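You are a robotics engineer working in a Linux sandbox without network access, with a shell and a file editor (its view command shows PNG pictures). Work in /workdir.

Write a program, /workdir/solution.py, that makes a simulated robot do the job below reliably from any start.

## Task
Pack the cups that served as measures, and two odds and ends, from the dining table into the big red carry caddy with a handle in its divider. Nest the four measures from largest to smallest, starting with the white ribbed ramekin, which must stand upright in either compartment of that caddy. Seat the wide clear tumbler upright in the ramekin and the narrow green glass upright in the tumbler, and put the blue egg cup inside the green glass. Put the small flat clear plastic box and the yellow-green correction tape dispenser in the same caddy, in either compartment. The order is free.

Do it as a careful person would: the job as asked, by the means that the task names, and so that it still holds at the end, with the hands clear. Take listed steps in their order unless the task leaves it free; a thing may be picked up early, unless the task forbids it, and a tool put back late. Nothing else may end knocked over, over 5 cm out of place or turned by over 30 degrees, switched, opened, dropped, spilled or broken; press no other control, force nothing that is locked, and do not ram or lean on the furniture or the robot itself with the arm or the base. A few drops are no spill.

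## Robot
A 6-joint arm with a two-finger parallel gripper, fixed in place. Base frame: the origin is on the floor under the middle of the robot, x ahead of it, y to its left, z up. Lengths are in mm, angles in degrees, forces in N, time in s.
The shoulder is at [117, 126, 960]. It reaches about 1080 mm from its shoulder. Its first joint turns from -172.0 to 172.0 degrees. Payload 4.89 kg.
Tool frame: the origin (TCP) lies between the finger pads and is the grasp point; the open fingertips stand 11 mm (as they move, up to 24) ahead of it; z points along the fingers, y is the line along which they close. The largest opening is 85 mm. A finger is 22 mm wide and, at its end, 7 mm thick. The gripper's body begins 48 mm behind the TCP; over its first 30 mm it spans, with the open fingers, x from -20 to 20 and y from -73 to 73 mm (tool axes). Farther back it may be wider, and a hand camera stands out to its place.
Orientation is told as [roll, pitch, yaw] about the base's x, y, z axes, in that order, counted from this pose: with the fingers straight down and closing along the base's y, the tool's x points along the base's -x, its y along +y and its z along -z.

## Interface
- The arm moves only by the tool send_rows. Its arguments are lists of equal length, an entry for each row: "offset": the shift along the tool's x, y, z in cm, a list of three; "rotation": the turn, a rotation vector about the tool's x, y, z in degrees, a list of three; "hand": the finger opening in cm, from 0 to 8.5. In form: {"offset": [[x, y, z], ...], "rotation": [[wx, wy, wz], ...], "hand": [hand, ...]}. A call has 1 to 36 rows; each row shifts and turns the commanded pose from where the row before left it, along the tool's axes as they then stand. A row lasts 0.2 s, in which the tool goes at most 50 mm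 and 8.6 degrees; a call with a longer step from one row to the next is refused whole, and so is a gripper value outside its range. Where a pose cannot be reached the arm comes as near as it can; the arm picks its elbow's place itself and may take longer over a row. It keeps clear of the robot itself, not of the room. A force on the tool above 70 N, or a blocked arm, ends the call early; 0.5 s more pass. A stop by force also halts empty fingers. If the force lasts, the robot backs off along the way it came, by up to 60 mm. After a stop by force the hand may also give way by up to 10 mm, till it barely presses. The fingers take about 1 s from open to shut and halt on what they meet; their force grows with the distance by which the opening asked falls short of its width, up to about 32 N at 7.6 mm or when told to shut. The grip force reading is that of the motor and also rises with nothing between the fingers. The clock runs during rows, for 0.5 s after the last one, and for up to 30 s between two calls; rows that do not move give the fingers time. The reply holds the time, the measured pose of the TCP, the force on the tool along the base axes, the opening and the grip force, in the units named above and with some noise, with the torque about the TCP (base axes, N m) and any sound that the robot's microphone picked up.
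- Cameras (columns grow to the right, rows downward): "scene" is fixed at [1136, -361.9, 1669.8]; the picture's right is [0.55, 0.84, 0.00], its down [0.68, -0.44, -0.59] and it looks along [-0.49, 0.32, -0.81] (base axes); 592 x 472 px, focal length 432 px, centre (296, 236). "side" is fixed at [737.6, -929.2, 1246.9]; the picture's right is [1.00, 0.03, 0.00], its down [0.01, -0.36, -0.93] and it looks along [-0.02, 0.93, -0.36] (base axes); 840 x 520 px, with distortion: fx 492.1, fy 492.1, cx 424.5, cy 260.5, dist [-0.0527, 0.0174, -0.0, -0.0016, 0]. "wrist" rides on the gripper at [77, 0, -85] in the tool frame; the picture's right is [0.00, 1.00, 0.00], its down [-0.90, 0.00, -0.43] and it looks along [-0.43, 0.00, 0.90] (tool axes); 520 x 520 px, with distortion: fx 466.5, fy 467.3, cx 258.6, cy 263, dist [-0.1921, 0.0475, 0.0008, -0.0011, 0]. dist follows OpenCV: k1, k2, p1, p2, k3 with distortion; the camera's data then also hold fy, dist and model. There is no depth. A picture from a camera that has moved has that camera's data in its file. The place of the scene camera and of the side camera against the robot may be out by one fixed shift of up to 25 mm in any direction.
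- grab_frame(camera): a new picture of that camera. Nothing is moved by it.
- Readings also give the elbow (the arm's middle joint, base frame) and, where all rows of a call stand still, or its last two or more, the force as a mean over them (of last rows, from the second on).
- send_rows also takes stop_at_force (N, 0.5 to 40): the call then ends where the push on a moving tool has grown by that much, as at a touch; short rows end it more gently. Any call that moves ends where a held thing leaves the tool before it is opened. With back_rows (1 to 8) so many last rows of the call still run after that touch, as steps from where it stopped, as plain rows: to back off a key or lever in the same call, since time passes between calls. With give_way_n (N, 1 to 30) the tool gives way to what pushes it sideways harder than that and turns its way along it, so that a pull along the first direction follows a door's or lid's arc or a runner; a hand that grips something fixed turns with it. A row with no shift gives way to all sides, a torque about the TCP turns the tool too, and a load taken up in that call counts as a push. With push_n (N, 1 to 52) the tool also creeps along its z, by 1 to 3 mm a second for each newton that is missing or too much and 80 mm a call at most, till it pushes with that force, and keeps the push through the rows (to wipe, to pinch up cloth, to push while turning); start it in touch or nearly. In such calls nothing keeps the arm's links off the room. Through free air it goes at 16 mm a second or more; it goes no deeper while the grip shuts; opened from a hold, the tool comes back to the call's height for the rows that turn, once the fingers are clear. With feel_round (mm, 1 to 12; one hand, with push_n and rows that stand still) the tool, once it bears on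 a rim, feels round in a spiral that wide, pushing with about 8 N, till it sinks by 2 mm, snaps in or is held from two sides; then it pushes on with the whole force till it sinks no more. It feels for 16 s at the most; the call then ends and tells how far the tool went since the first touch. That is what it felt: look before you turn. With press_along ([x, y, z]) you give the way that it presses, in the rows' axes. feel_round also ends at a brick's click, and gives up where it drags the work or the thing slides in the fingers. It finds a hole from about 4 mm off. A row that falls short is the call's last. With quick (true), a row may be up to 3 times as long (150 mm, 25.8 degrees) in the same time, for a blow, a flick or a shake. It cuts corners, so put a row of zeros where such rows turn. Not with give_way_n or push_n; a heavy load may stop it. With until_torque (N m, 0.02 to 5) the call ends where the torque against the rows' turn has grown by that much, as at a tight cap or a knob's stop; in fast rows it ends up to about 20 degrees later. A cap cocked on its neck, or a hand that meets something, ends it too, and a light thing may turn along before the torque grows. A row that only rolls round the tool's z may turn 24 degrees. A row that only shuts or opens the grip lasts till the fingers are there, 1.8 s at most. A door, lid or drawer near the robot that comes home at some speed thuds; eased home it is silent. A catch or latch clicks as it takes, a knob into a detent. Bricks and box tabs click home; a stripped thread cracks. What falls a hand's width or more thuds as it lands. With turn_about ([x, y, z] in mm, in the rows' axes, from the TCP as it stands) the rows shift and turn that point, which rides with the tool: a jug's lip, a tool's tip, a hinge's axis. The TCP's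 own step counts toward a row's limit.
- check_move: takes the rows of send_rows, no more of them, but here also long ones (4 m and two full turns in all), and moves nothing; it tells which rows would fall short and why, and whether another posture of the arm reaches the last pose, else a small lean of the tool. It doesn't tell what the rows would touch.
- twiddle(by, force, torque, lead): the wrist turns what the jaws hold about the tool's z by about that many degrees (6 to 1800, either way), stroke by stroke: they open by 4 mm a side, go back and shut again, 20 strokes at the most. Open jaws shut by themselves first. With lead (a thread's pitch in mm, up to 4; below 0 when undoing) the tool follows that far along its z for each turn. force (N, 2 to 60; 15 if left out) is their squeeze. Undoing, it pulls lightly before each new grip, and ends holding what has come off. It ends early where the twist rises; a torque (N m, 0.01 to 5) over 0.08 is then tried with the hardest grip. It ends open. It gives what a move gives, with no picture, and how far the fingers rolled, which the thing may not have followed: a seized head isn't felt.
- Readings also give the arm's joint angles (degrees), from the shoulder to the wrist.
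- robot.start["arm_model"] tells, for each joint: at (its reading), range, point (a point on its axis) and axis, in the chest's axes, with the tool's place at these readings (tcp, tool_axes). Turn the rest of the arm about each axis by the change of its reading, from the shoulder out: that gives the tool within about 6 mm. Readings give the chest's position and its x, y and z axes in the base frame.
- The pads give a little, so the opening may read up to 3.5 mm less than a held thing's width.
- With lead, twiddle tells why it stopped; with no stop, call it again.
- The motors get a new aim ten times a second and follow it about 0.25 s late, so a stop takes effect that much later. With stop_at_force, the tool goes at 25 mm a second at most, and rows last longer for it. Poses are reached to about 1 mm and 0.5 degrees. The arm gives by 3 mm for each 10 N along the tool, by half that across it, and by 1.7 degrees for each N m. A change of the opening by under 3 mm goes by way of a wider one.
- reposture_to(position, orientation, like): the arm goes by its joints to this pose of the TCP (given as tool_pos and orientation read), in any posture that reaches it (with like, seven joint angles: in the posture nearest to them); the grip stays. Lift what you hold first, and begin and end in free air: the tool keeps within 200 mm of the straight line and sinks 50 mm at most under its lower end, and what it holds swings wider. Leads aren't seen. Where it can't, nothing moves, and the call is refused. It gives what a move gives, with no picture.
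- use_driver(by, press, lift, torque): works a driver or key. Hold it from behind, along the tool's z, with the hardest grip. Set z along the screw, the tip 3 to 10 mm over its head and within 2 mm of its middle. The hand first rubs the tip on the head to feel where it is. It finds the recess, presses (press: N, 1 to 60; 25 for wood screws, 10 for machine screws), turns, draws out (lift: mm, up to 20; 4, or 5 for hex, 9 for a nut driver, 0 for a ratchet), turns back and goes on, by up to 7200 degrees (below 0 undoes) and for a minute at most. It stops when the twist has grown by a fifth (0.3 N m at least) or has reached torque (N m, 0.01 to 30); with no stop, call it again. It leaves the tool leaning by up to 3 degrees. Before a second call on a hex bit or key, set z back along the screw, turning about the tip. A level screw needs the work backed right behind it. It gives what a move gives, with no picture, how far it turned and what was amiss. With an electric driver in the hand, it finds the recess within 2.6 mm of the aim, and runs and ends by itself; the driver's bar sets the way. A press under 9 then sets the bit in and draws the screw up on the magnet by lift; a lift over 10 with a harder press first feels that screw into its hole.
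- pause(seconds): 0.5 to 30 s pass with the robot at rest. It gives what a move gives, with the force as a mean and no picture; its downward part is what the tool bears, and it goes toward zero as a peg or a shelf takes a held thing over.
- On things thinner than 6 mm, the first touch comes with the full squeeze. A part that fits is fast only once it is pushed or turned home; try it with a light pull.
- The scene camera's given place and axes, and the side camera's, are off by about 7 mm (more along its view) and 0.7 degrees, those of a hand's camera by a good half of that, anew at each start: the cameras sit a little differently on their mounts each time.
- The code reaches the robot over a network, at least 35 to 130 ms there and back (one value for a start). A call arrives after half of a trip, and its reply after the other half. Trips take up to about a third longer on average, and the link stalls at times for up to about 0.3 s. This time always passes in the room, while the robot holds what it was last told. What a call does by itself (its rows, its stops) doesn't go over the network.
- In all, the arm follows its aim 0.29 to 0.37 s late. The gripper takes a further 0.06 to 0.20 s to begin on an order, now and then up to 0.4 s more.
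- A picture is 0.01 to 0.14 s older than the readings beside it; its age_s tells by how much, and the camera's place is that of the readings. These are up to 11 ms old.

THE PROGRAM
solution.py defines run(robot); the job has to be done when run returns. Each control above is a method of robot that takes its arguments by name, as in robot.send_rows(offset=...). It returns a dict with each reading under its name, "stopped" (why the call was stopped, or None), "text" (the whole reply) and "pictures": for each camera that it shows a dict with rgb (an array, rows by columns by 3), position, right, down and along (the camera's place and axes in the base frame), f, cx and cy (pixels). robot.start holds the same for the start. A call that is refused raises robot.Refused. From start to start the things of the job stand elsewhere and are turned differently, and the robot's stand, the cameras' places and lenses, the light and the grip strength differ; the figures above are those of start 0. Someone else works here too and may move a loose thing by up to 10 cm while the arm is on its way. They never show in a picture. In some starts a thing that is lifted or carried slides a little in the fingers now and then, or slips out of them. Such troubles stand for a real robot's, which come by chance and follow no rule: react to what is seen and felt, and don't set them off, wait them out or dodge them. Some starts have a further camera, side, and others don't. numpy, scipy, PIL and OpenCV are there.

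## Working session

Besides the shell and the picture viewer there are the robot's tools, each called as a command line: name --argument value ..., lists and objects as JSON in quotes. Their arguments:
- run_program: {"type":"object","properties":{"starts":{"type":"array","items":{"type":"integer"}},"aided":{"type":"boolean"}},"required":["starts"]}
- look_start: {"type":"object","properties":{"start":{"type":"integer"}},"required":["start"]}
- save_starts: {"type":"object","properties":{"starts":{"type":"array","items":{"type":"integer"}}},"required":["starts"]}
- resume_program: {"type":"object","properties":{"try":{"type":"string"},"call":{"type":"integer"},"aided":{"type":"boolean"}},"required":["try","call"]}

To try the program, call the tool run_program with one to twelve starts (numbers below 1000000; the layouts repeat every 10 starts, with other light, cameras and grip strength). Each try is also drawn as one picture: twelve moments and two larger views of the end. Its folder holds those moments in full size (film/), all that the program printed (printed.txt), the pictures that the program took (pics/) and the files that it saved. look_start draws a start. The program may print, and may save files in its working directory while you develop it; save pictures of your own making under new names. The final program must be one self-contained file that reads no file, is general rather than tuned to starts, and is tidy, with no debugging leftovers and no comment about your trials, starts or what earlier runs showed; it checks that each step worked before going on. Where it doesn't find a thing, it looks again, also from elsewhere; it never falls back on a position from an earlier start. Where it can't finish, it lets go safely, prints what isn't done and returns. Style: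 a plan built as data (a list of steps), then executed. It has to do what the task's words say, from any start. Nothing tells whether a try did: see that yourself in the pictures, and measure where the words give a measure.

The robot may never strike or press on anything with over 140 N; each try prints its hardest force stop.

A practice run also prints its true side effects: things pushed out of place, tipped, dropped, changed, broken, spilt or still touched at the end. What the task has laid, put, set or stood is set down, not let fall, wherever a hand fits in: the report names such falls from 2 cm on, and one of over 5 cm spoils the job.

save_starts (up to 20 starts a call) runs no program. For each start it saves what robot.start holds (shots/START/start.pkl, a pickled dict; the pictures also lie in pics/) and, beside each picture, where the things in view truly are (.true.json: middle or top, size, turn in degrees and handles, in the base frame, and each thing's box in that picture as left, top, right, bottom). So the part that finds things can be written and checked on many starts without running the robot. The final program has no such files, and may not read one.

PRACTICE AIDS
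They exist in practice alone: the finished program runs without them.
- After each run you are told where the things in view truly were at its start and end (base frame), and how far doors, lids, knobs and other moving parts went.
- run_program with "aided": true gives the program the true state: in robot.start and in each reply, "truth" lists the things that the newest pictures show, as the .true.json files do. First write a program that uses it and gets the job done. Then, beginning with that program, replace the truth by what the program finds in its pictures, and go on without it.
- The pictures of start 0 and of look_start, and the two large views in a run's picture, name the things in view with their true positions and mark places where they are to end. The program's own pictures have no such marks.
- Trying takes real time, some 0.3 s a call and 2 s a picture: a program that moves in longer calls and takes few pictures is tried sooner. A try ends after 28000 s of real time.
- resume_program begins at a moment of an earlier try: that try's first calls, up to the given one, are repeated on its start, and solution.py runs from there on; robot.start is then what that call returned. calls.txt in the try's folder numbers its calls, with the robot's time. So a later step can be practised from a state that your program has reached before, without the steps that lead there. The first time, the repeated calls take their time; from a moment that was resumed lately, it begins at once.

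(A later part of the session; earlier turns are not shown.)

```bash
cd /workdir; mkdir -p src; cat > src/a_head.py <<'E'
"""Nest four measuring cups in the red carry caddy and pack two odds and ends beside them.

Lengths are in mm and angles in degrees. A pose of the tool is [x, y, z, roll, pitch, yaw].
"""
from collections import namedtuple
from dataclasses import dataclass, field, replace
from itertools import combinations, product

import cv2
import numpy as np
from scipy.optimize import least_squares, minimize
from scipy.spatial.transform import Rotation

# ---------------------------------------------------------------- the things and the plan

Cup = namedtuple("Cup", "height rim foot wall floor")  # outer radii; wall and floor thickness
Block = namedtuple("Block", "length width height")

CADDY, RAMEKIN, TUMBLER, GLASS = "carry caddy", "ramekin", "tumbler", "green glass"
EGG_CUP, BOX, TAPE = "egg cup", "clear box", "correction tape"
CUPS = {
    RAMEKIN: Cup(46, 45, 41, 5, 8),
    TUMBLER: Cup(92, 40, 34, 2.5, 12),
    GLASS: Cup(130, 34, 29, 2, 8),
    EGG_CUP: Cup(62, 25, 21, 2.5, 30),
}
BLOCKS = {BOX: Block(70, 45, 22), TAPE: Block(85, 30, 45)}
SHAPES = {**CUPS, **BLOCKS}

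CADDY_RIM = Block(360, 260, 115)
CADDY_FLOOR = Block(320, 220, 4)
CADDY_WALL, CADDY_CORNER = 5, 30
DIVIDER = Block(196, 12, 210)  # its level top; from there it slopes down to the rim
LANE = 61  # from the divider's middle to the middle of a compartment
DINING_TABLE = 760  # usual height, a first guess until the table is measured

Step = namedtuple("Step", "thing grip into")
PLAN = [
    Step(RAMEKIN, "rim", CADDY),
    Step(TUMBLER, "outside", RAMEKIN),
    Step(GLASS, "outside", TUMBLER),
    Step(EGG_CUP, "inside", GLASS),
    Step(BOX, "across", CADDY),
    Step(TAPE, "across", CADDY),
]

UP = np.array([0.0, 0.0, 1.0])
FINGERS_DOWN = np.diag([-1.0, 1.0, -1.0])


class Trouble(Exception):
    """A step did not go as it should."""


@dataclass
class Place:
    """Where a thing is: the middle of its foot, and its axes as columns."""

    foot: np.ndarray
    axes: np.ndarray = field(default_factory=lambda: np.eye(3))

    @property
    def yaw(self):
        return np.degrees(np.arctan2(self.axes[1, 0], self.axes[0, 0]))

    def to_world(self, points):
        return self.foot + np.asarray(points, float) @ self.axes.T

    def to_own(self, points):
        return (np.asarray(points, float) - self.foot) @ self.axes

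    def carried_by(self, pose):
        """This place, given in the tool frame, in the base frame."""
        axes = tool_axes(pose)
        return Place(pose[:3] + axes @ self.foot, axes @ self.axes)

    def seen_from(self, pose):
        """This place, given in the base frame, in the tool frame."""
        axes = tool_axes(pose)
        return Place((self.foot - pose[:3]) @ axes, axes.T @ self.axes)


def turn(axis, angle):
    return Rotation.from_euler(axis, angle, degrees=True).as_matrix()


def tool_axes(pose):
    return turn("xyz", np.asarray(pose, float)[..., 3:]) @ FINGERS_DOWN


def wrapped(angle, about=0.0):
    return (angle - about + 180) % 360 - 180 + about


def raised(pose, by):
    return pose + np.array([0, 0, by, 0, 0, 0])


def unit(vectors):
    return vectors / np.maximum(np.linalg.norm(vectors, axis=-1, keepdims=True), 1e-9)


E
cat > src/b_arm.py <<'E'
# ---------------------------------------------------------------- the arm

FULL_OPENING = 85
ROW_SHIFT, ROW_TURN, ROWS_PER_CALL = 45, 8, 36


class Arm:
    """Kinematics of the arm, and its moves in the base frame."""

    def __init__(self, robot):
        self.robot = robot
        self.reading = robot.start
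        self.opening = min(robot.start["gripper_width"], FULL_OPENING)
        model = robot.start["arm_model"]
        points, axes = np.array(model["point"]), np.array(model["axis"])
        side = axes[1]
        wrist = points[5] + axes[5] * ((points[6] - points[5]) @ axes[5])

        def span(a, b):
            return np.linalg.norm(np.cross(a - b, side))

        self.base = points[0] + robot.start["chest position"]
        self.upper_arm, self.forearm = span(points[3], points[1]), span(points[4], points[3])
        self.side_offset = (wrist - points[0]) @ side
        self.wrist_link = span(wrist, points[4])
        self.hand_length = np.linalg.norm(model["tcp"] - wrist)
        self.roll_range = model["range"][6][1] - 10

    @property
    def pose(self):
        return self.unwound(np.r_[self.reading["tool_pos"], self.reading["orientation"]])

    @property
    def width(self):
        return self.reading["gripper_width"]

    def bearing(self, point):
        """The way that the arm points when its wrist is over this point."""
        x, y = (np.asarray(point)[..., :2] - self.base[:2]).T
        return np.degrees(np.arctan2(y, x) - np.arcsin(np.minimum(self.side_offset / np.hypot(x, y), 1)))

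    def unwound(self, pose):
        """The same pose, with its yaw counted within the last joint's range."""
        wrist = pose[:3] - tool_axes(pose)[:, 2] * self.hand_length
        return np.r_[pose[:5], wrapped(pose[5], self.bearing(wrist))]

    def posture(self, poses):
        """For each pose: the reach that is left over, and points along the wrist's links."""
        poses = np.atleast_2d(poses)
        axes = tool_axes(poses)
        wrist = poses[:, :3] - axes[:, :, 2] * self.hand_length
        bearing = np.radians(self.bearing(wrist))
        side = np.c_[-np.sin(bearing), np.cos(bearing), 0 * bearing]
        link = unit(np.cross(axes[:, :, 2], side))
        knee = wrist - link * self.wrist_link
        forearm_end = knee - side * self.side_offset
        stretch = np.linalg.norm(forearm_end - self.base, axis=1)
        spare = np.minimum(self.upper_arm + self.forearm - stretch, stretch - 250)
        roll = np.degrees(np.arctan2((axes[:, :, 1] * link).sum(1), -(axes[:, :, 0] * link).sum(1)))
        spare = np.where(np.abs(roll) < self.roll_range, spare, -1000)
        joints = [wrist, (wrist + knee) / 2, knee, (knee + forearm_end) / 2, forearm_end]
        return spare, np.stack(joints, axis=1)

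    def within_reach(self, pose, spare=10):
        """The pose, drawn in toward the robot as far as the arm's length asks."""
        inward = np.r_[unit(self.base[:2] - pose[:2]), 0, 0, 0, 0]
        poses = pose + np.arange(0, 400, 2)[:, None] * inward
        return poses[np.argmax(self.posture(poses)[0] >= spare)]

    def follow(self, poses, **options):
        """Sends one row for each pose. Returns why the arm stopped early, or None."""
        offsets, rotations, last = [], [], self.pose
        for pose in poses:
            axes = tool_axes(last)
            shift = pose[:3] - last[:3]
            spin = Rotation.from_matrix(axes.T @ tool_axes(pose)).as_rotvec(degrees=True)
            parts = int(max(np.linalg.norm(shift) / 49, np.linalg.norm(spin) / 8.4)) + 1
            for _ in range(parts):
                offsets.append((shift @ axes / parts / 10).tolist())
                rotations.append((spin / parts).tolist())
                axes = axes @ Rotation.from_rotvec(spin / parts, degrees=True).as_matrix()
            last = pose
        for first in range(0, len(offsets), ROWS_PER_CALL):
            rows = slice(first, first + ROWS_PER_CALL)
            hand = [self.opening / 10] * len(offsets[rows])
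            self.reading = self.robot.send_rows(
                offset=offsets[rows], rotation=rotations[rows], hand=hand, **options)
            if self.reading["stopped"]:
                return self.reading["stopped"]
        return None

    @staticmethod
    def line(start, goal, step):
        way = goal - start
        rows = int(max(np.linalg.norm(way[:3]) / step, np.linalg.norm(way[3:]) / ROW_TURN)) + 1
        return [start + way * (i + 1) / rows for i in range(rows)]

    def move(self, goal, step=20):
        """A straight move through free air."""
        goal = self.unwound(goal)
        stopped = self.follow(self.line(self.pose, goal, step) + [goal])
        if stopped:
            raise Trouble(stopped)

    def travel(self, goal, height, step=ROW_SHIFT):
        """Up to the height, across, and down to the goal, drawn in wherever the reach ends."""
        start, goal = self.pose, self.unwound(goal)
        corners = [start, raised(start, max(height - start[2], 0)), raised(goal, max(height - goal[2], 0)), goal]
        poses = []
        for a, b in zip(corners, corners[1:]):
            if np.abs(a - b).max() > 1:
                poses += self.line(a, b, step) + [b]
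        stopped = self.follow([self.within_reach(pose, 4) for pose in poses or [goal]])
        if stopped:
            raise Trouble(stopped)

    def settle(self, goal, within=0.7):
        """Takes out what the joints' play has left between the tool and the goal."""
        for _ in range(3):
            error = self.pose - self.unwound(goal)
            if np.abs(error[:2]).max() < within and abs(error[2]) < 2 * within and np.abs(error[3:]).max() < 1:
                return
            self.move(goal)

    def feel_down(self, by, force, step=5):
        """Goes straight down until something is touched. Returns whether it was."""
        start = self.pose
        stopped = self.follow(self.line(start, raised(start, -by), step), stop_at_force=force)
        if stopped and "as much as was asked" not in stopped:
            raise Trouble(stopped)
        return bool(stopped)

    def set_opening(self, opening):
        self.opening = float(np.clip(opening, 0, FULL_OPENING))
        self.follow([self.pose] * 3)


E
cat > src/c_room.py <<'E'
# ---------------------------------------------------------------- room for the hand

WRIST_RADIUS = 48


def finger_tip(opening):
    """How far the fingertips stand ahead of the TCP."""
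    return np.sqrt(57**2 - (opening / 2 - 6) ** 2) - 33


def finger_outline(opening):
    """The outer side of a finger, from its tip back, as rows of half width (x), y and z."""
    y, tip = opening / 2, finger_tip(opening)
    return np.array([
        [11, y + 6.5, tip], [11, y + 12.5, tip - 7], [11, y + 13, tip - 35], [14, y + 16, tip - 38],
        [14, y + 30, tip - 46], [19, 62 + 0.12 * opening, -62 - 0.35 * opening], [19, 38, -100]])


def along(corners, spacing):
    """Points along a line of corners."""
    corners = np.asarray(corners, float)
    return np.vstack([np.linspace(a, b, int(np.linalg.norm(b - a) / spacing) + 2)
                      for a, b in zip(corners, corners[1:])])


def hand_points(opening):
    """Points on the fingers, the gripper's body, the box on its back and the camera."""
    finger = along(finger_outline(opening), 12)
    parts = [finger * [x, y, 1] for x in (-1, 0, 1) for y in (-1, 1)]
    angles = np.radians(np.arange(0, 360, 30))
    parts += [np.c_[38 * np.cos(angles), 38 * np.sin(angles), 0 * angles + z] for z in range(-95, -200, -20)]
    for y in (-18, 0, 18):
        parts.append(along([[-37, y, -81], [-54, y, -81], [-54, y, -126]], 12))
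        parts.append(along([[38, y, -122], [66, y, -108], [66, y, -95], [88, y, -82], [97, y, -105]], 8))
    return np.vstack(parts)


def thing_points(name):
    """Points on the outside of a thing, in its own frame."""
    shape = SHAPES[name]
    if name in BLOCKS:
        corners = np.array([[1, 1], [1, -1], [-1, -1], [-1, 1], [1, 1]]) * [shape.length / 2, shape.width / 2]
        return np.vstack([along(np.c_[corners, [z] * 5], 15) for z in (0, shape.height)])
    angles = np.radians(np.arange(0, 360, 20))
    return np.vstack([np.c_[r * np.cos(angles), r * np.sin(angles), 0 * angles + z]
                      for r, z in ((shape.foot, 0), (shape.rim, shape.height))])


def outside(*excess):
    """Signed distance from a box, given how far points lie beyond each pair of its faces."""
    excess = np.stack(np.broadcast_arrays(*excess))
    return np.linalg.norm(np.maximum(excess, 0), axis=0) + np.minimum(excess.max(axis=0), 0)


def distance_to(name, place, points):
    """Distance of points from a thing. Cups count as solid; the caddy's floor is left out."""
    x, y, z = np.moveaxis(place.to_own(points), -1, 0)
    x, y = np.abs(x), np.abs(y)
    if name in CUPS:
        cup = CUPS[name]
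        return outside(np.hypot(x, y) - cup.rim, z - cup.height)
    if name in BLOCKS:
        block = BLOCKS[name]
        return outside(x - block.length / 2, y - block.width / 2, z - block.height)
    half_length = np.interp(z, [0, CADDY_RIM.height], [CADDY_FLOOR.length + CADDY_WALL, CADDY_RIM.length - CADDY_WALL]) / 2
    half_width = half_length - (CADDY_RIM.length - CADDY_RIM.width) / 2
    from_wall = outside(x - half_length + CADDY_CORNER, y - half_width + CADDY_CORNER) - CADDY_CORNER
    wall = outside(np.abs(from_wall) - CADDY_WALL / 2, z - CADDY_RIM.height - 2)
    slope = unit(np.array([DIVIDER.height - CADDY_RIM.height, (CADDY_RIM.length - DIVIDER.length) / 2]))
    over_slope = (x - DIVIDER.length / 2) * slope[0] + (z - DIVIDER.height) * slope[1]
    over_top = np.maximum.reduce([z - DIVIDER.height, over_slope, x - half_length])
    return np.minimum(wall, outside(y - DIVIDER.width / 2, over_top))


def clearance(arm, poses, points, obstacles, rise):
    """For each pose: the least gap to the obstacles while the tool comes down to it by the rise."""
    poses = np.atleast_2d(poses)
    spots = poses[:, None, :3] + np.einsum("nij,pj->npi", tool_axes(poses), points)
    joints = arm.posture(poses)[1]
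    gap = np.full(len(poses), np.inf)
    for name, place in obstacles.items():
        gap = np.minimum(gap, distance_to(name, place, joints).min(axis=1) - WRIST_RADIUS)
        for lift in np.arange(0, rise + 1, 25) if name == CADDY else [0]:
            gap = np.minimum(gap, distance_to(name, place, spots + lift * UP).min(axis=1))
    return gap


E
cat > src/d_grasp.py <<'E'
# ---------------------------------------------------------------- grasps

# Openings to come in with, to hold with and to let go with, and the width read while holding.
Grasp = namedtuple("Grasp", "pose approach hold release width")
RIM_DEPTH, OUTSIDE_DEPTH, INSIDE_DEPTH = 26, 30, 14  # of the fingertips under a cup's rim
RIM_DROOP = 4  # a ramekin's wall leans out by this much
INSIDE_SPREAD = 19  # the fingertips fold in if they are spread much harder
HOVER = 45
GOOD_GAP, GOOD_REACH = 14, 30


def grasps(step, place, bearing):
    """Ways to take the thing, in groups that each hold it alike in the hand."""
    shape = SHAPES[step.thing]
    top = place.to_world([0, 0, shape.height])
    yaws = bearing + np.arange(-150, 151, 15)

    def group(angles, tip_at, shift, *openings):
        poses = np.array([np.r_[tip_at, angle] for angle in angles], float)
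        poses[:, :3] += tool_axes(poses) @ (np.array(shift) - finger_tip(openings[-1]) * UP)
        return Grasp(poses, *openings)

    if step.grip == "rim":
        wall = shape.rim - shape.wall / 2
        return [group([(-side * RIM_DROOP, pitch, yaw) for yaw in yaws], top - RIM_DEPTH * UP,
                      (0, side * (wall - 1.5), 0), 28, 0, 20, shape.wall)
                for side in (1, -1) for pitch in (0, -5, -10)]
    if step.grip == "outside":
        width = 2 * shape.rim - 1
        return [group([(0, pitch, yaw) for yaw in yaws],
                      top - OUTSIDE_DEPTH * UP * np.cos(np.radians(pitch)),
                      (0, 0, finger_tip(width)), FULL_OPENING, 0, min(width + 11, FULL_OPENING), width)
                for pitch in range(0, -41, -5)]
    raise ValueError(step.grip)
E
echo
```

```text
(no output)
```

```bash
cd /workdir; cat > src/d_grasp.py <<'E'
# ---------------------------------------------------------------- grasps

# Where the tool goes, its openings to come in with, to hold with and to let go with, the width
# that it reads while it holds, and the thing's place in the tool frame.
Grasp = namedtuple("Grasp", "pose approach hold release width held")

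PAD_DEPTH = {"rim": 26, "outside": 27, "inside": 15, "across": 33}  # fingertips under the top
INSIDE_SPREAD = 19  # spread much harder, the fingertips fold in
HOVER = 45
GOOD_GAP, GOOD_REACH, LEAST_GAP = 12, 30, 2


def grasp_families(name, grip, place, bearing):
    """Ways to take a thing. The poses of one family all hold it alike."""
    shape = SHAPES[name]
    top = place.to_world([0, 0, shape.height])
    yaws = bearing + np.arange(-150, 151, 15)

    def family(angles, anchors, approach, hold, release, width):
        poses = np.c_[np.broadcast_to(anchors, (len(angles), 3)), angles]
        axes = tool_axes(poses)
        poses[:, :3] -= axes[:, :, 2] * (finger_tip(width) - PAD_DEPTH[grip])
        tips = np.vstack([hand_points(opening) for opening in (approach, width)])
        lowest = (axes[:, 2] @ tips.T).min(axis=1) + poses[:, 2]
        poses[:, 2] += np.maximum(place.foot[2] + 5 - lowest, 0)
        held = Place(place.foot, turn("z", poses[0, 5] if name in CUPS else place.yaw)).seen_from(poses[0])
        if name in BLOCKS:
            middle = held.to_world([0, 0, shape.height / 2]) * [1, 0, 1]
            axes = tool_axes([0, 0, 0, 0, poses[0, 4], 0]).T
            held = Place(middle - axes[:, 2] * shape.height / 2, axes)
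        return Grasp(poses, approach, hold, release, width, held)

    if grip == "rim":
        lean = np.degrees(np.arctan2(shape.rim - shape.foot, shape.height))
        across = turn("z", yaws)[:, :, 1] * (shape.rim - shape.wall / 2)
        return [family([(side * lean, pitch, yaw) for yaw in yaws], top - side * across, 30, 0, 20, shape.wall + 1)
                for side in (1, -1) for pitch in (0, -5, -10)]
    if grip == "outside":
        width = 2 * shape.rim - 1
        return [family([(0, pitch, yaw) for yaw in yaws], top, FULL_OPENING, 0, min(width + 12, FULL_OPENING), width)
                for pitch in range(0, -41, -5)]
    if grip == "inside":
        return [family([(0, 0, yaw) for yaw in yaws], top, 3, INSIDE_SPREAD, 3, INSIDE_SPREAD)]
    families = []
    for flip, pitch, roll in product((0, 180), range(-40, 41, 5), range(-36, 37, 6)):
        room = 18 + shape.height * np.sin(np.radians(abs(roll)))
        angles = [(roll, pitch, place.yaw + flip)]
        anchor = top - (UP + tool_axes([0, 0, 0, *angles[0]])[:, 2]) * shape.height / 2
        families.append(family(angles, anchor, shape.width + room, 0, shape.width + 10, shape.width))
    return families


def upright_poses(held, feet, yaws):
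    """Tool poses that stand the held thing upright at each of the feet, with each of the yaws."""
    x, y, z = FINGERS_DOWN @ held.axes[:, 2]
    roll, pitch = np.degrees([np.arctan2(y, z), -np.arcsin(x)])
    poses = np.array([[*foot, roll, pitch, yaw] for foot in feet for yaw in yaws])
    poses[:, :3] -= tool_axes(poses) @ held.foot
    return poses


def merits(arm, poses, points, obstacles, rise, drop=0):
    """How good each pose is, from its gap to the obstacles and its spare reach. Below 0 is unfit."""
    spare = np.minimum(arm.posture(poses)[0], arm.posture(raised(poses, drop + HOVER))[0]) - 4
    merit = np.minimum(spare / GOOD_REACH, 1)
    fit = merit > 0
    if fit.any():
        gap = clearance(arm, poses[fit], points, obstacles, rise) - LEAST_GAP
        merit[fit] = np.minimum(merit[fit], gap / GOOD_GAP)
    return merit


E
cat > src/stub.py <<'E'
TRUE={'carry caddy':CADDY,'ramekin':RAMEKIN,'tumbler':TUMBLER,'water glass':GLASS,'egg cup':EGG_CUP,'clear clip box':BOX,'correction tape':TAPE}
import pickle
CAMERA=np.array([77,0,-85.]); SIGHT=turn('y',-32)@UP
def view_pose(arm,target,yaw,pitch,dist):
    pose=np.r_[target,0,pitch,yaw]; pose[:3]-=tool_axes(pose)@(CAMERA+SIGHT*dist)
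    return arm.within_reach(pose)
def run(robot):
    arm=Arm(robot); P={}; log=[]; raw={}
    def take(r,tag):
        for t in r['truth']:
            if t['name'] in TRUE:
                n=TRUE[t['name']]; new=Place(np.array([*t['centre'][:2],t['centre'][2]-t['size'][2]/2]),turn('z',t['yaw']))
                if n in P and n!=cur[0] and np.linalg.norm(new.foot-P[n].foot)>8: print('!! MOVED',n,P[n].foot,new.foot,'noticed at',tag)
                P[n]=new; raw[n]=t
    cur=[None]
    def see(tag,cam='wrist'):
        r=robot.grab_frame(camera=cam); take(r,tag); log.append((tag,r['pictures'][cam],{k:v for k,v in arm.reading.items() if k!='pictures'},r['truth']))
        if cur[0] and cam=='wrist':
            h=P[cur[0]].seen_from(arm.pose); t=raw[cur[0]]
            mid=(np.array(t['centre'])-arm.pose[:3])@tool_axes(arm.pose)
            print(' ',tag,'t',arm.reading['time_s'],'in tool',mid.round(0),'tilt',t['tilt'],'w',arm.width,'ff',arm.reading['finger_force'],'z',t['foot_top_z'])
    take(robot.start,'start'); see('start','scene')
    table=770; H=table+250
    mid=np.mean([P[n].foot for n in SHAPES],axis=0); cad=P[CADDY].foot+60*UP
    try:
      for i,(t,dy,pitch,d) in enumerate([(cad,0,5,560),(cad,70,-5,520),(mid,75,0,500),(mid,0,10,520),(mid,-75,0,500),(mid,0,-20,500)]):
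        arm.opening=85; arm.travel(view_pose(arm,t,arm.bearing(t)+dy,pitch,d),H); see(f'survey{i}')
      c=P[CADDY]; lane=np.sign(c.to_own(mid)[1]); end=np.sign(c.to_own(arm.base)[0])
      for step in PLAN:
        name=step.thing; cur[0]=name; print('==',name)
        for attempt in range(3):
          try:
            see('pre','scene'); c=P[CADDY]
            others={n:p for n,p in P.items() if n!=name}
            if step.into==CADDY:
                xs=[end*80] if name in CUPS else -end*np.arange(-10,111,10)
                feet=[c.to_world([x,lane*y,4]) for x in xs for y in ((LANE,) if name in CUPS else (58,62))]
            else: feet=[P[step.into].to_world([0,0,CUPS[step.into].floor+(35 if name==EGG_CUP else 0)])]
            yaws=c.yaw+np.arange(0,360,10)
            obst={n:p for n,p in others.items() if n not in CUPS or name in BLOCKS or np.linalg.norm(p.foot[:2]-feet[0][:2])>20}
            def best_put(g,held):
                poses=upright_poses(held,feet,yaws if name in CUPS else c.yaw+np.array([70,80,90,100,110,-70,-80,-90,-100,-110]))
                pts=np.vstack([hand_points(g.release)]+([held.to_world(thing_points(name))] if step.into==CADDY else []))
                m=merits(arm,poses,pts,obst,120); i=np.argmax(m+(0.001*np.linalg.norm(poses[:,:2]-P[RAMEKIN].foot[:2],axis=1) if name in BLOCKS else 0)); return m[i],poses[i]
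            cands=[]
            for g in grasp_families(name,step.grip,P[name],arm.bearing(P[name].foot)):
                m=merits(arm,g.pose,hand_points(g.approach),others,0)-0.001*np.abs(wrapped(g.pose[:,5]-arm.bearing(P[name].foot)-45))
                i=np.argmax(m)
                if m[i]>-0.2: cands.append((m[i]-0.01*abs(g.pose[i,4])-0.02*abs(g.pose[i,3])*(name in BLOCKS),m[i],g._replace(pose=g.pose[i])))
            cands.sort(key=lambda c:-c[0]); best=None
            for s,m,g in cands[:10]:
                mp,put=best_put(g,g.held)
                tot=s+mp-(10 if mp<0 else 0)
                if best is None or tot>best[0]: best=(tot,m,mp,g,put)
            tot,m,mp,g,put=best; print('  grasp',g.pose.round(),'merit',round(m,2),'put',put.round(),round(mp,2))
            if mp<0: print('  NO PUT'); break
            arm.opening=85; tgt=P[name].to_world([0,0,SHAPES[name].height/2])
            vp=view_pose(arm,tgt,g.pose[5],min(g.pose[4]+10,10),300); arm.travel(vp,H); old=P[name].foot; see(name+' look')
            if np.linalg.norm(old-P[name].foot)>5: print('!! MOVED target',old,P[name].foot); continue
            arm.opening=g.approach; arm.travel(raised(g.pose,HOVER),0,25); arm.settle(raised(g.pose,HOVER)); see(name+' hover')
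            if np.linalg.norm(old-P[name].foot)>5: print('!! MOVED target at hover',old,P[name].foot); continue
            if arm.feel_down(HOVER,5,8): print('  touched early',arm.pose-g.pose)
            arm.set_opening(g.hold); see(name+' grip')
            if np.linalg.norm(old-P[name].foot)>15: print('!! MOVED target at grip',old,P[name].foot)
            arm.move(raised(arm.pose,30),10); see(name+' lift')
            if P[name].foot[2]<table+12: raise Trouble('not lifted')
            depth=arm.pose[2]-P[name].foot[2]
            rise={RAMEKIN:150,TUMBLER:100,GLASS:130,EGG_CUP:115}.get(name,150)
            arm.travel(raised(put,rise),H+depth,30); arm.settle(raised(put,rise)); see(name+' above')
            off=(feet[0]-P[name].foot) if name in CUPS else np.zeros(3)
            arm.move(raised(put,25)+np.r_[off[:2],0,0,0,0],15); see(name+' low')
            t=arm.feel_down(40,3,3); see(name+' touch'); print('  touched',t,(arm.pose-arm.unwound(put)).round(1))
            arm.set_opening(g.release); arm.move(raised(arm.pose,60),15)
            arm.travel(raised(arm.pose,60),0); arm.opening=85; tgt=P[name].to_world([0,0,SHAPES[name].height/2])
            arm.travel(view_pose(arm,tgt,put[5],10,340),H); see(name+' done'); break
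          except Trouble as e:
            print('!! TROUBLE',e,'t',arm.reading['time_s'],arm.pose,arm.width); see(name+' trouble'); see(name+' trouble','scene')
            arm.move(raised(arm.pose,0)); arm.set_opening(g.release); arm.travel(raised(arm.pose,50),0)
            if raw[name]['tilt']>30 or P[name].foot[2]<700: print('  lost',raw[name]); break
    finally:
        pickle.dump(log,open('log.pkl','wb'))
E
cat src/a_head.py src/b_arm.py src/c_room.py src/d_grasp.py src/stub.py > solution.py
```

```text
(no output)
```

run_program --starts '[0]' --aided true

```text
start 0: the program ran to its end; ended at 238 s after 160 calls; force stops 0; side effects: none; picture: runs/008_start0/film.png
truly, at the start (base frame, mm): ramekin middle [621.0, -180.0, 795.0], turned 179.0 degrees; carry caddy middle [741.0, 50.0, 876.0], turned 0.0 degrees; tumbler middle [760.0, -200.0, 816.0], turned 180.0 degrees; water glass middle [937.0, -361.0, 835.0], turned 154.0 degrees; egg cup middle [650.0, -320.0, 801.0], turned 180.0 degrees; clear clip box middle [635.0, -437.0, 781.0], turned -175.0 degrees; correction tape middle [809.0, -370.0, 792.0], turned -32.0 degrees
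truly, at the end (base frame, mm): ramekin middle [660.0, -12.0, 798.0], turned -113.0 degrees; carry caddy middle [741.0, 50.0, 876.0], turned 0.0 degrees; tumbler middle [661.0, -11.0, 829.0], turned -109.0 degrees; water glass middle [660.0, -13.0, 860.0], turned -155.0 degrees; egg cup middle [658.0, -14.0, 835.0], turned 72.0 degrees; clear clip box middle [831.0, -6.0, 785.0], turned -90.0 degrees; correction tape middle [770.0, -9.0, 797.0], turned 90.0 degrees; kraft gift bag middle [968.0, -76.0, 851.0], turned -96.0 degrees; kraft gift bag middle [1064.0, -52.0, 853.0], turned -94.0 degrees; large envelope middle [829.0, 335.0, 848.0], turned -124.0 degrees
  -0. 260.] 1.0
  egg cup look t 131.6 in tool [-82.   0. 170.] tilt 0 w 85.1 ff 0.0 z [770.0, 832.0]
  egg cup hover t 134.9 in tool [ 1.  0. 85.] tilt 0 w 2.5 ff 0.1 z [770.0, 832.0]
  egg cup grip t 139.5 in tool [ 2.  0. 40.] tilt 0 w 19.2 ff 0.0 z [770.0, 832.0]
  egg cup lift t 141.4 in tool [ 1.  0. 39.] tilt 0 w 19.4 ff 0.1 z [799.0, 861.0]
  egg cup above t 149.1 in tool [ 2. -0. 40.] tilt 0 w 19.4 ff 0.0 z [953.0, 1015.0]
  egg cup low t 151.4 in tool [ 1. -0. 40.] tilt 0 w 19.4 ff 0.1 z [863.0, 925.0]
  egg cup touch t 154.3 in tool [ 2. -1. 39.] tilt 0 w 19.1 ff 0.1 z [839.0, 901.0]
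  touched True [-0.5 -3.1  0.5  0.   0.   0.3]
  egg cup done t 161.0 in tool [-109.   -0.  239.] tilt 0 w 85.1 ff 0.7 z [804.0, 866.0]
== clear box
  grasp [ 635. -437.  798.    0.  -10.    5.] merit 0.99 put [831.  -8. 803.   0. -10.  90.] 0.63
  clear box look t 166.8 in tool [-80.  -0. 167.] tilt 0 w 85.1 ff 0.1 z [770.0, 792.0]
  clear box hover t 170.3 in tool [11. -0. 61.] tilt 0 w 63.2 ff 0.0 z [770.0, 792.0]
  clear box grip t 175.0 in tool [ 2. -0. 17.] tilt 0 w 45.1 ff 31.2 z [770.0, 792.0]
  clear box lift t 176.9 in tool [ 2.  0. 17.] tilt 0 w 45.1 ff 31.7 z [800.0, 822.0]
  clear box above t 185.3 in tool [ 2. -0. 20.] tilt 1 w 45.1 ff 31.9 z [922.0, 945.0]
  clear box low t 188.3 in tool [ 2. -0. 19.] tilt 1 w 45.1 ff 31.2 z [797.0, 820.0]
  clear box touch t 191.3 in tool [ 2.  0. 18.] tilt 0 w 45.1 ff 31.4 z [774.0, 796.0]
  touched True [ 0.   0.6 -0.3 -0.2 -0.3  0.2]
  clear box done t 199.2 in tool [-101.    0.  202.] tilt 0 w 84.3 ff 0.1 z [774.0, 796.0]
== correction tape
  grasp [ 808. -369.  805.    0.   -5.  -32.] merit 0.96 put [771.  -9. 810.   0.  -5.  90.] 0.25
  correction tape look t 206.1 in tool [-80.   0. 168.] tilt 0 w 84.3 ff 0.0 z [770.0, 815.0]
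  correction tape hover t 210.8 in tool [ 4. -0. 58.] tilt 0 w 48.3 ff 0.1 z [770.0, 815.0]
  correction tape grip t 215.3 in tool [ 0.  0. 12.] tilt 0 w 30.1 ff 31.8 z [770.0, 815.0]
  correction tape lift t 217.3 in tool [ 0. -0. 12.] tilt 0 w 30.1 ff 31.5 z [800.0, 845.0]
  correction tape above t 224.4 in tool [ 0.  1. 11.] tilt 0 w 30.1 ff 31.7 z [926.0, 971.0]
  correction tape low t 227.3 in tool [ 0. -0. 12.] tilt 0 w 30.1 ff 31.6 z [803.0, 848.0]
  correction tape touch t 230.6 in tool [ 0. -0. 11.] tilt 0 w 30.1 ff 31.5 z [774.0, 819.0]
  touched True [-1.  -0.6 -1.8  0.   0.   0.1]
  correction tape done t 238.3 in tool [-103.   -0.  204.] tilt 0 w 85.1 ff 0.0 z [774.0, 820.0]
```

```bash
cd /workdir; cat runs/008_start0/printed.txt | cut -c1-200 | head -70
```

```text
== ramekin
  grasp [ 631. -221.  816.    5.   -5.   14.] merit 1.0 put [703. -18. 819.   5.  -5.  80.] 0.6
  ramekin look t 20.1 in tool [-81.  -1. 168.] tilt 2 w 84.9 ff 0.0 z [769.0, 820.0]
  ramekin hover t 26.1 in tool [ 5. 37. 70.] tilt 2 w 30.3 ff 0.1 z [769.0, 820.0]
  ramekin grip t 30.8 in tool [ 1. 40. 24.] tilt 2 w 6.9 ff 31.5 z [769.0, 820.0]
  ramekin lift t 32.7 in tool [ 1. 40. 25.] tilt 2 w 6.9 ff 32.0 z [799.0, 850.0]
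  ramekin above t 39.6 in tool [ 2. 40. 25.] tilt 2 w 6.9 ff 31.8 z [921.0, 972.0]
  ramekin low t 42.5 in tool [ 2. 40. 25.] tilt 2 w 6.9 ff 31.6 z [798.0, 848.0]
  ramekin touch t 45.4 in tool [ 1. 40. 25.] tilt 2 w 6.9 ff 31.9 z [774.0, 824.0]
  touched True [-1.  -1.1  1.9 -0.1 -0.3  0.3]
  ramekin done t 53.0 in tool [-102.   -4.  205.] tilt 0 w 85.3 ff 0.1 z [775.0, 821.0]
== tumbler
  grasp [ 762. -199.  848.    0.  -10.   18.] merit 1.0 put [660. -10. 861.   0. -10.  90.] 1.0
  tumbler look t 56.7 in tool [-80.  -0. 168.] tilt 0 w 85.3 ff 0.1 z [770.0, 862.0]
  tumbler hover t 60.0 in tool [16.  0. 76.] tilt 0 w 85.3 ff 0.0 z [770.0, 862.0]
  tumbler grip t 64.5 in tool [ 8. -0. 31.] tilt 0 w 78.8 ff 31.2 z [770.0, 862.0]
  tumbler lift t 66.5 in tool [ 8. -1. 31.] tilt 0 w 78.8 ff 31.9 z [800.0, 892.0]
  tumbler above t 72.5 in tool [ 9. -0. 31.] tilt 0 w 78.8 ff 31.2 z [884.0, 976.0]
  tumbler low t 74.8 in tool [ 8.  0. 31.] tilt 0 w 78.8 ff 31.5 z [808.0, 900.0]
  tumbler touch t 77.8 in tool [ 8. -0. 31.] tilt 0 w 78.8 ff 31.4 z [783.0, 875.0]
  touched True [ 0.6  1.7 -0.4 -0.1  0.2 -0.1]
  tumbler done t 84.9 in tool [-103.    1.  205.] tilt 0 w 85.0 ff 0.1 z [783.0, 875.0]
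== green glass
  grasp [ 940. -362.  891.    0.  -20.  -15.] merit 0.95 put [663.  -8. 916.   0. -20.  60.] 1.0
  green glass look t 89.4 in tool [-81.   1. 169.] tilt 0 w 85.0 ff 0.0 z [770.0, 900.0]
  green glass hover t 93.9 in tool [82. 72. 78.] tilt 0 w 85.0 ff 0.1 z [770.0, 900.0]
!! MOVED target at hover [ 937. -361.  770.] [ 911. -279.  770.]
  grasp [ 913. -278.  890.    0.  -10.   18.] merit 1.0 put [662.  -9. 915.   0. -10.  70.] 1.0
  green glass look t 97.2 in tool [-82.  -1. 168.] tilt 0 w 85.0 ff 0.1 z [770.0, 900.0]
  green glass hover t 100.5 in tool [20.  1. 99.] tilt 0 w 85.0 ff 0.0 z [770.0, 900.0]
  green glass grip t 105.0 in tool [11.  0. 55.] tilt 0 w 66.6 ff 31.7 z [770.0, 901.0]
  green glass lift t 106.9 in tool [10.  1. 55.] tilt 0 w 66.6 ff 31.5 z [799.0, 930.0]
  green glass above t 115.8 in tool [11.  1. 55.] tilt 1 w 66.6 ff 31.5 z [924.0, 1056.0]
  green glass low t 118.5 in tool [11.  1. 54.] tilt 1 w 66.6 ff 31.0 z [818.0, 949.0]
  green glass touch t 121.5 in tool [11.  1. 55.] tilt 1 w 66.6 ff 31.4 z [795.0, 926.0]
  touched True [ 0.5 -2.4  1.  -0.   0.3  0.3]
  green glass done t 128.2 in tool [-101.    1.  204.] tilt 0 w 85.1 ff 0.0 z [795.0, 925.0]
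== egg cup
  grasp [ 650. -320.  841.    0.    0.    5.] merit 1.0 put [660. -13. 909.   0.  -0. 260.] 1.0
  egg cup look t 131.6 in tool [-82.   0. 170.] tilt 0 w 85.1 ff 0.0 z [770.0, 832.0]
  egg cup hover t 134.9 in tool [ 1.  0. 85.] tilt 0 w 2.5 ff 0.1 z [770.0, 832.0]
  egg cup grip t 139.5 in tool [ 2.  0. 40.] tilt 0 w 19.2 ff 0.0 z [770.0, 832.0]
  egg cup lift t 141.4 in tool [ 1.  0. 39.] tilt 0 w 19.4 ff 0.1 z [799.0, 861.0]
  egg cup above t 149.1 in tool [ 2. -0. 40.] tilt 0 w 19.4 ff 0.0 z [953.0, 1015.0]
  egg cup low t 151.4 in tool [ 1. -0. 40.] tilt 0 w 19.4 ff 0.1 z [863.0, 925.0]
  egg cup touch t 154.3 in tool [ 2. -1. 39.] tilt 0 w 19.1 ff 0.1 z [839.0, 901.0]
  touched True [-0.5 -3.1  0.5  0.   0.   0.3]
  egg cup done t 161.0 in tool [-109.   -0.  239.] tilt 0 w 85.1 ff 0.7 z [804.0, 866.0]
== clear box
  grasp [ 635. -437.  798.    0.  -10.    5.] merit 0.99 put [831.  -8. 803.   0. -10.  90.] 0.63
  clear box look t 166.8 in tool [-80.  -0. 167.] tilt 0 w 85.1 ff 0.1 z [770.0, 792.0]
  clear box hover t 170.3 in tool [11. -0. 61.] tilt 0 w 63.2 ff 0.0 z [770.0, 792.0]
  clear box grip t 175.0 in tool [ 2. -0. 17.] tilt 0 w 45.1 ff 31.2 z [770.0, 792.0]
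  clear box lift t 176.9 in tool [ 2.  0. 17.] tilt 0 w 45.1 ff 31.7 z [800.0, 822.0]
  clear box above t 185.3 in tool [ 2. -0. 20.] tilt 1 w 45.1 ff 31.9 z [922.0, 945.0]
  clear box low t 188.3 in tool [ 2. -0. 19.] tilt 1 w 45.1 ff 31.2 z [797.0, 820.0]
  clear box touch t 191.3 in tool [ 2.  0. 18.] tilt 0 w 45.1 ff 31.4 z [774.0, 796.0]
  touched True [ 0.   0.6 -0.3 -0.2 -0.3  0.2]
  clear box done t 199.2 in tool [-101.    0.  202.] tilt 0 w 84.3 ff 0.1 z [774.0, 796.0]
== correction tape
  grasp [ 808. -369.  805.    0.   -5.  -32.] merit 0.96 put [771.  -9. 810.   0.  -5.  90.] 0.25
  correction tape look t 206.1 in tool [-80.   0. 168.] tilt 0 w 84.3 ff 0.0 z [770.0, 815.0]
  correction tape hover t 210.8 in tool [ 4. -0. 58.] tilt 0 w 48.3 ff 0.1 z [770.0, 815.0]
  correction tape grip t 215.3 in tool [ 0.  0. 12.] tilt 0 w 30.1 ff 31.8 z [770.0, 815.0]
  correction tape lift t 217.3 in tool [ 0. -0. 12.] tilt 0 w 30.1 ff 31.5 z [800.0, 845.0]
  correction tape above t 224.4 in tool [ 0.  1. 11.] tilt 0 w 30.1 ff 31.7 z [926.0, 971.0]
  correction tape low t 227.3 in tool [ 0. -0. 12.] tilt 0 w 30.1 ff 31.6 z [803.0, 848.0]
  correction tape touch t 230.6 in tool [ 0. -0. 11.] tilt 0 w 30.1 ff 31.5 z [774.0, 819.0]
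  touched True [-1.  -0.6 -1.8  0.   0.   0.1]
  correction tape done t 238.3 in tool [-103.   -0.  204.] tilt 0 w 85.1 ff 0.0 z [774.0, 820.0]
```

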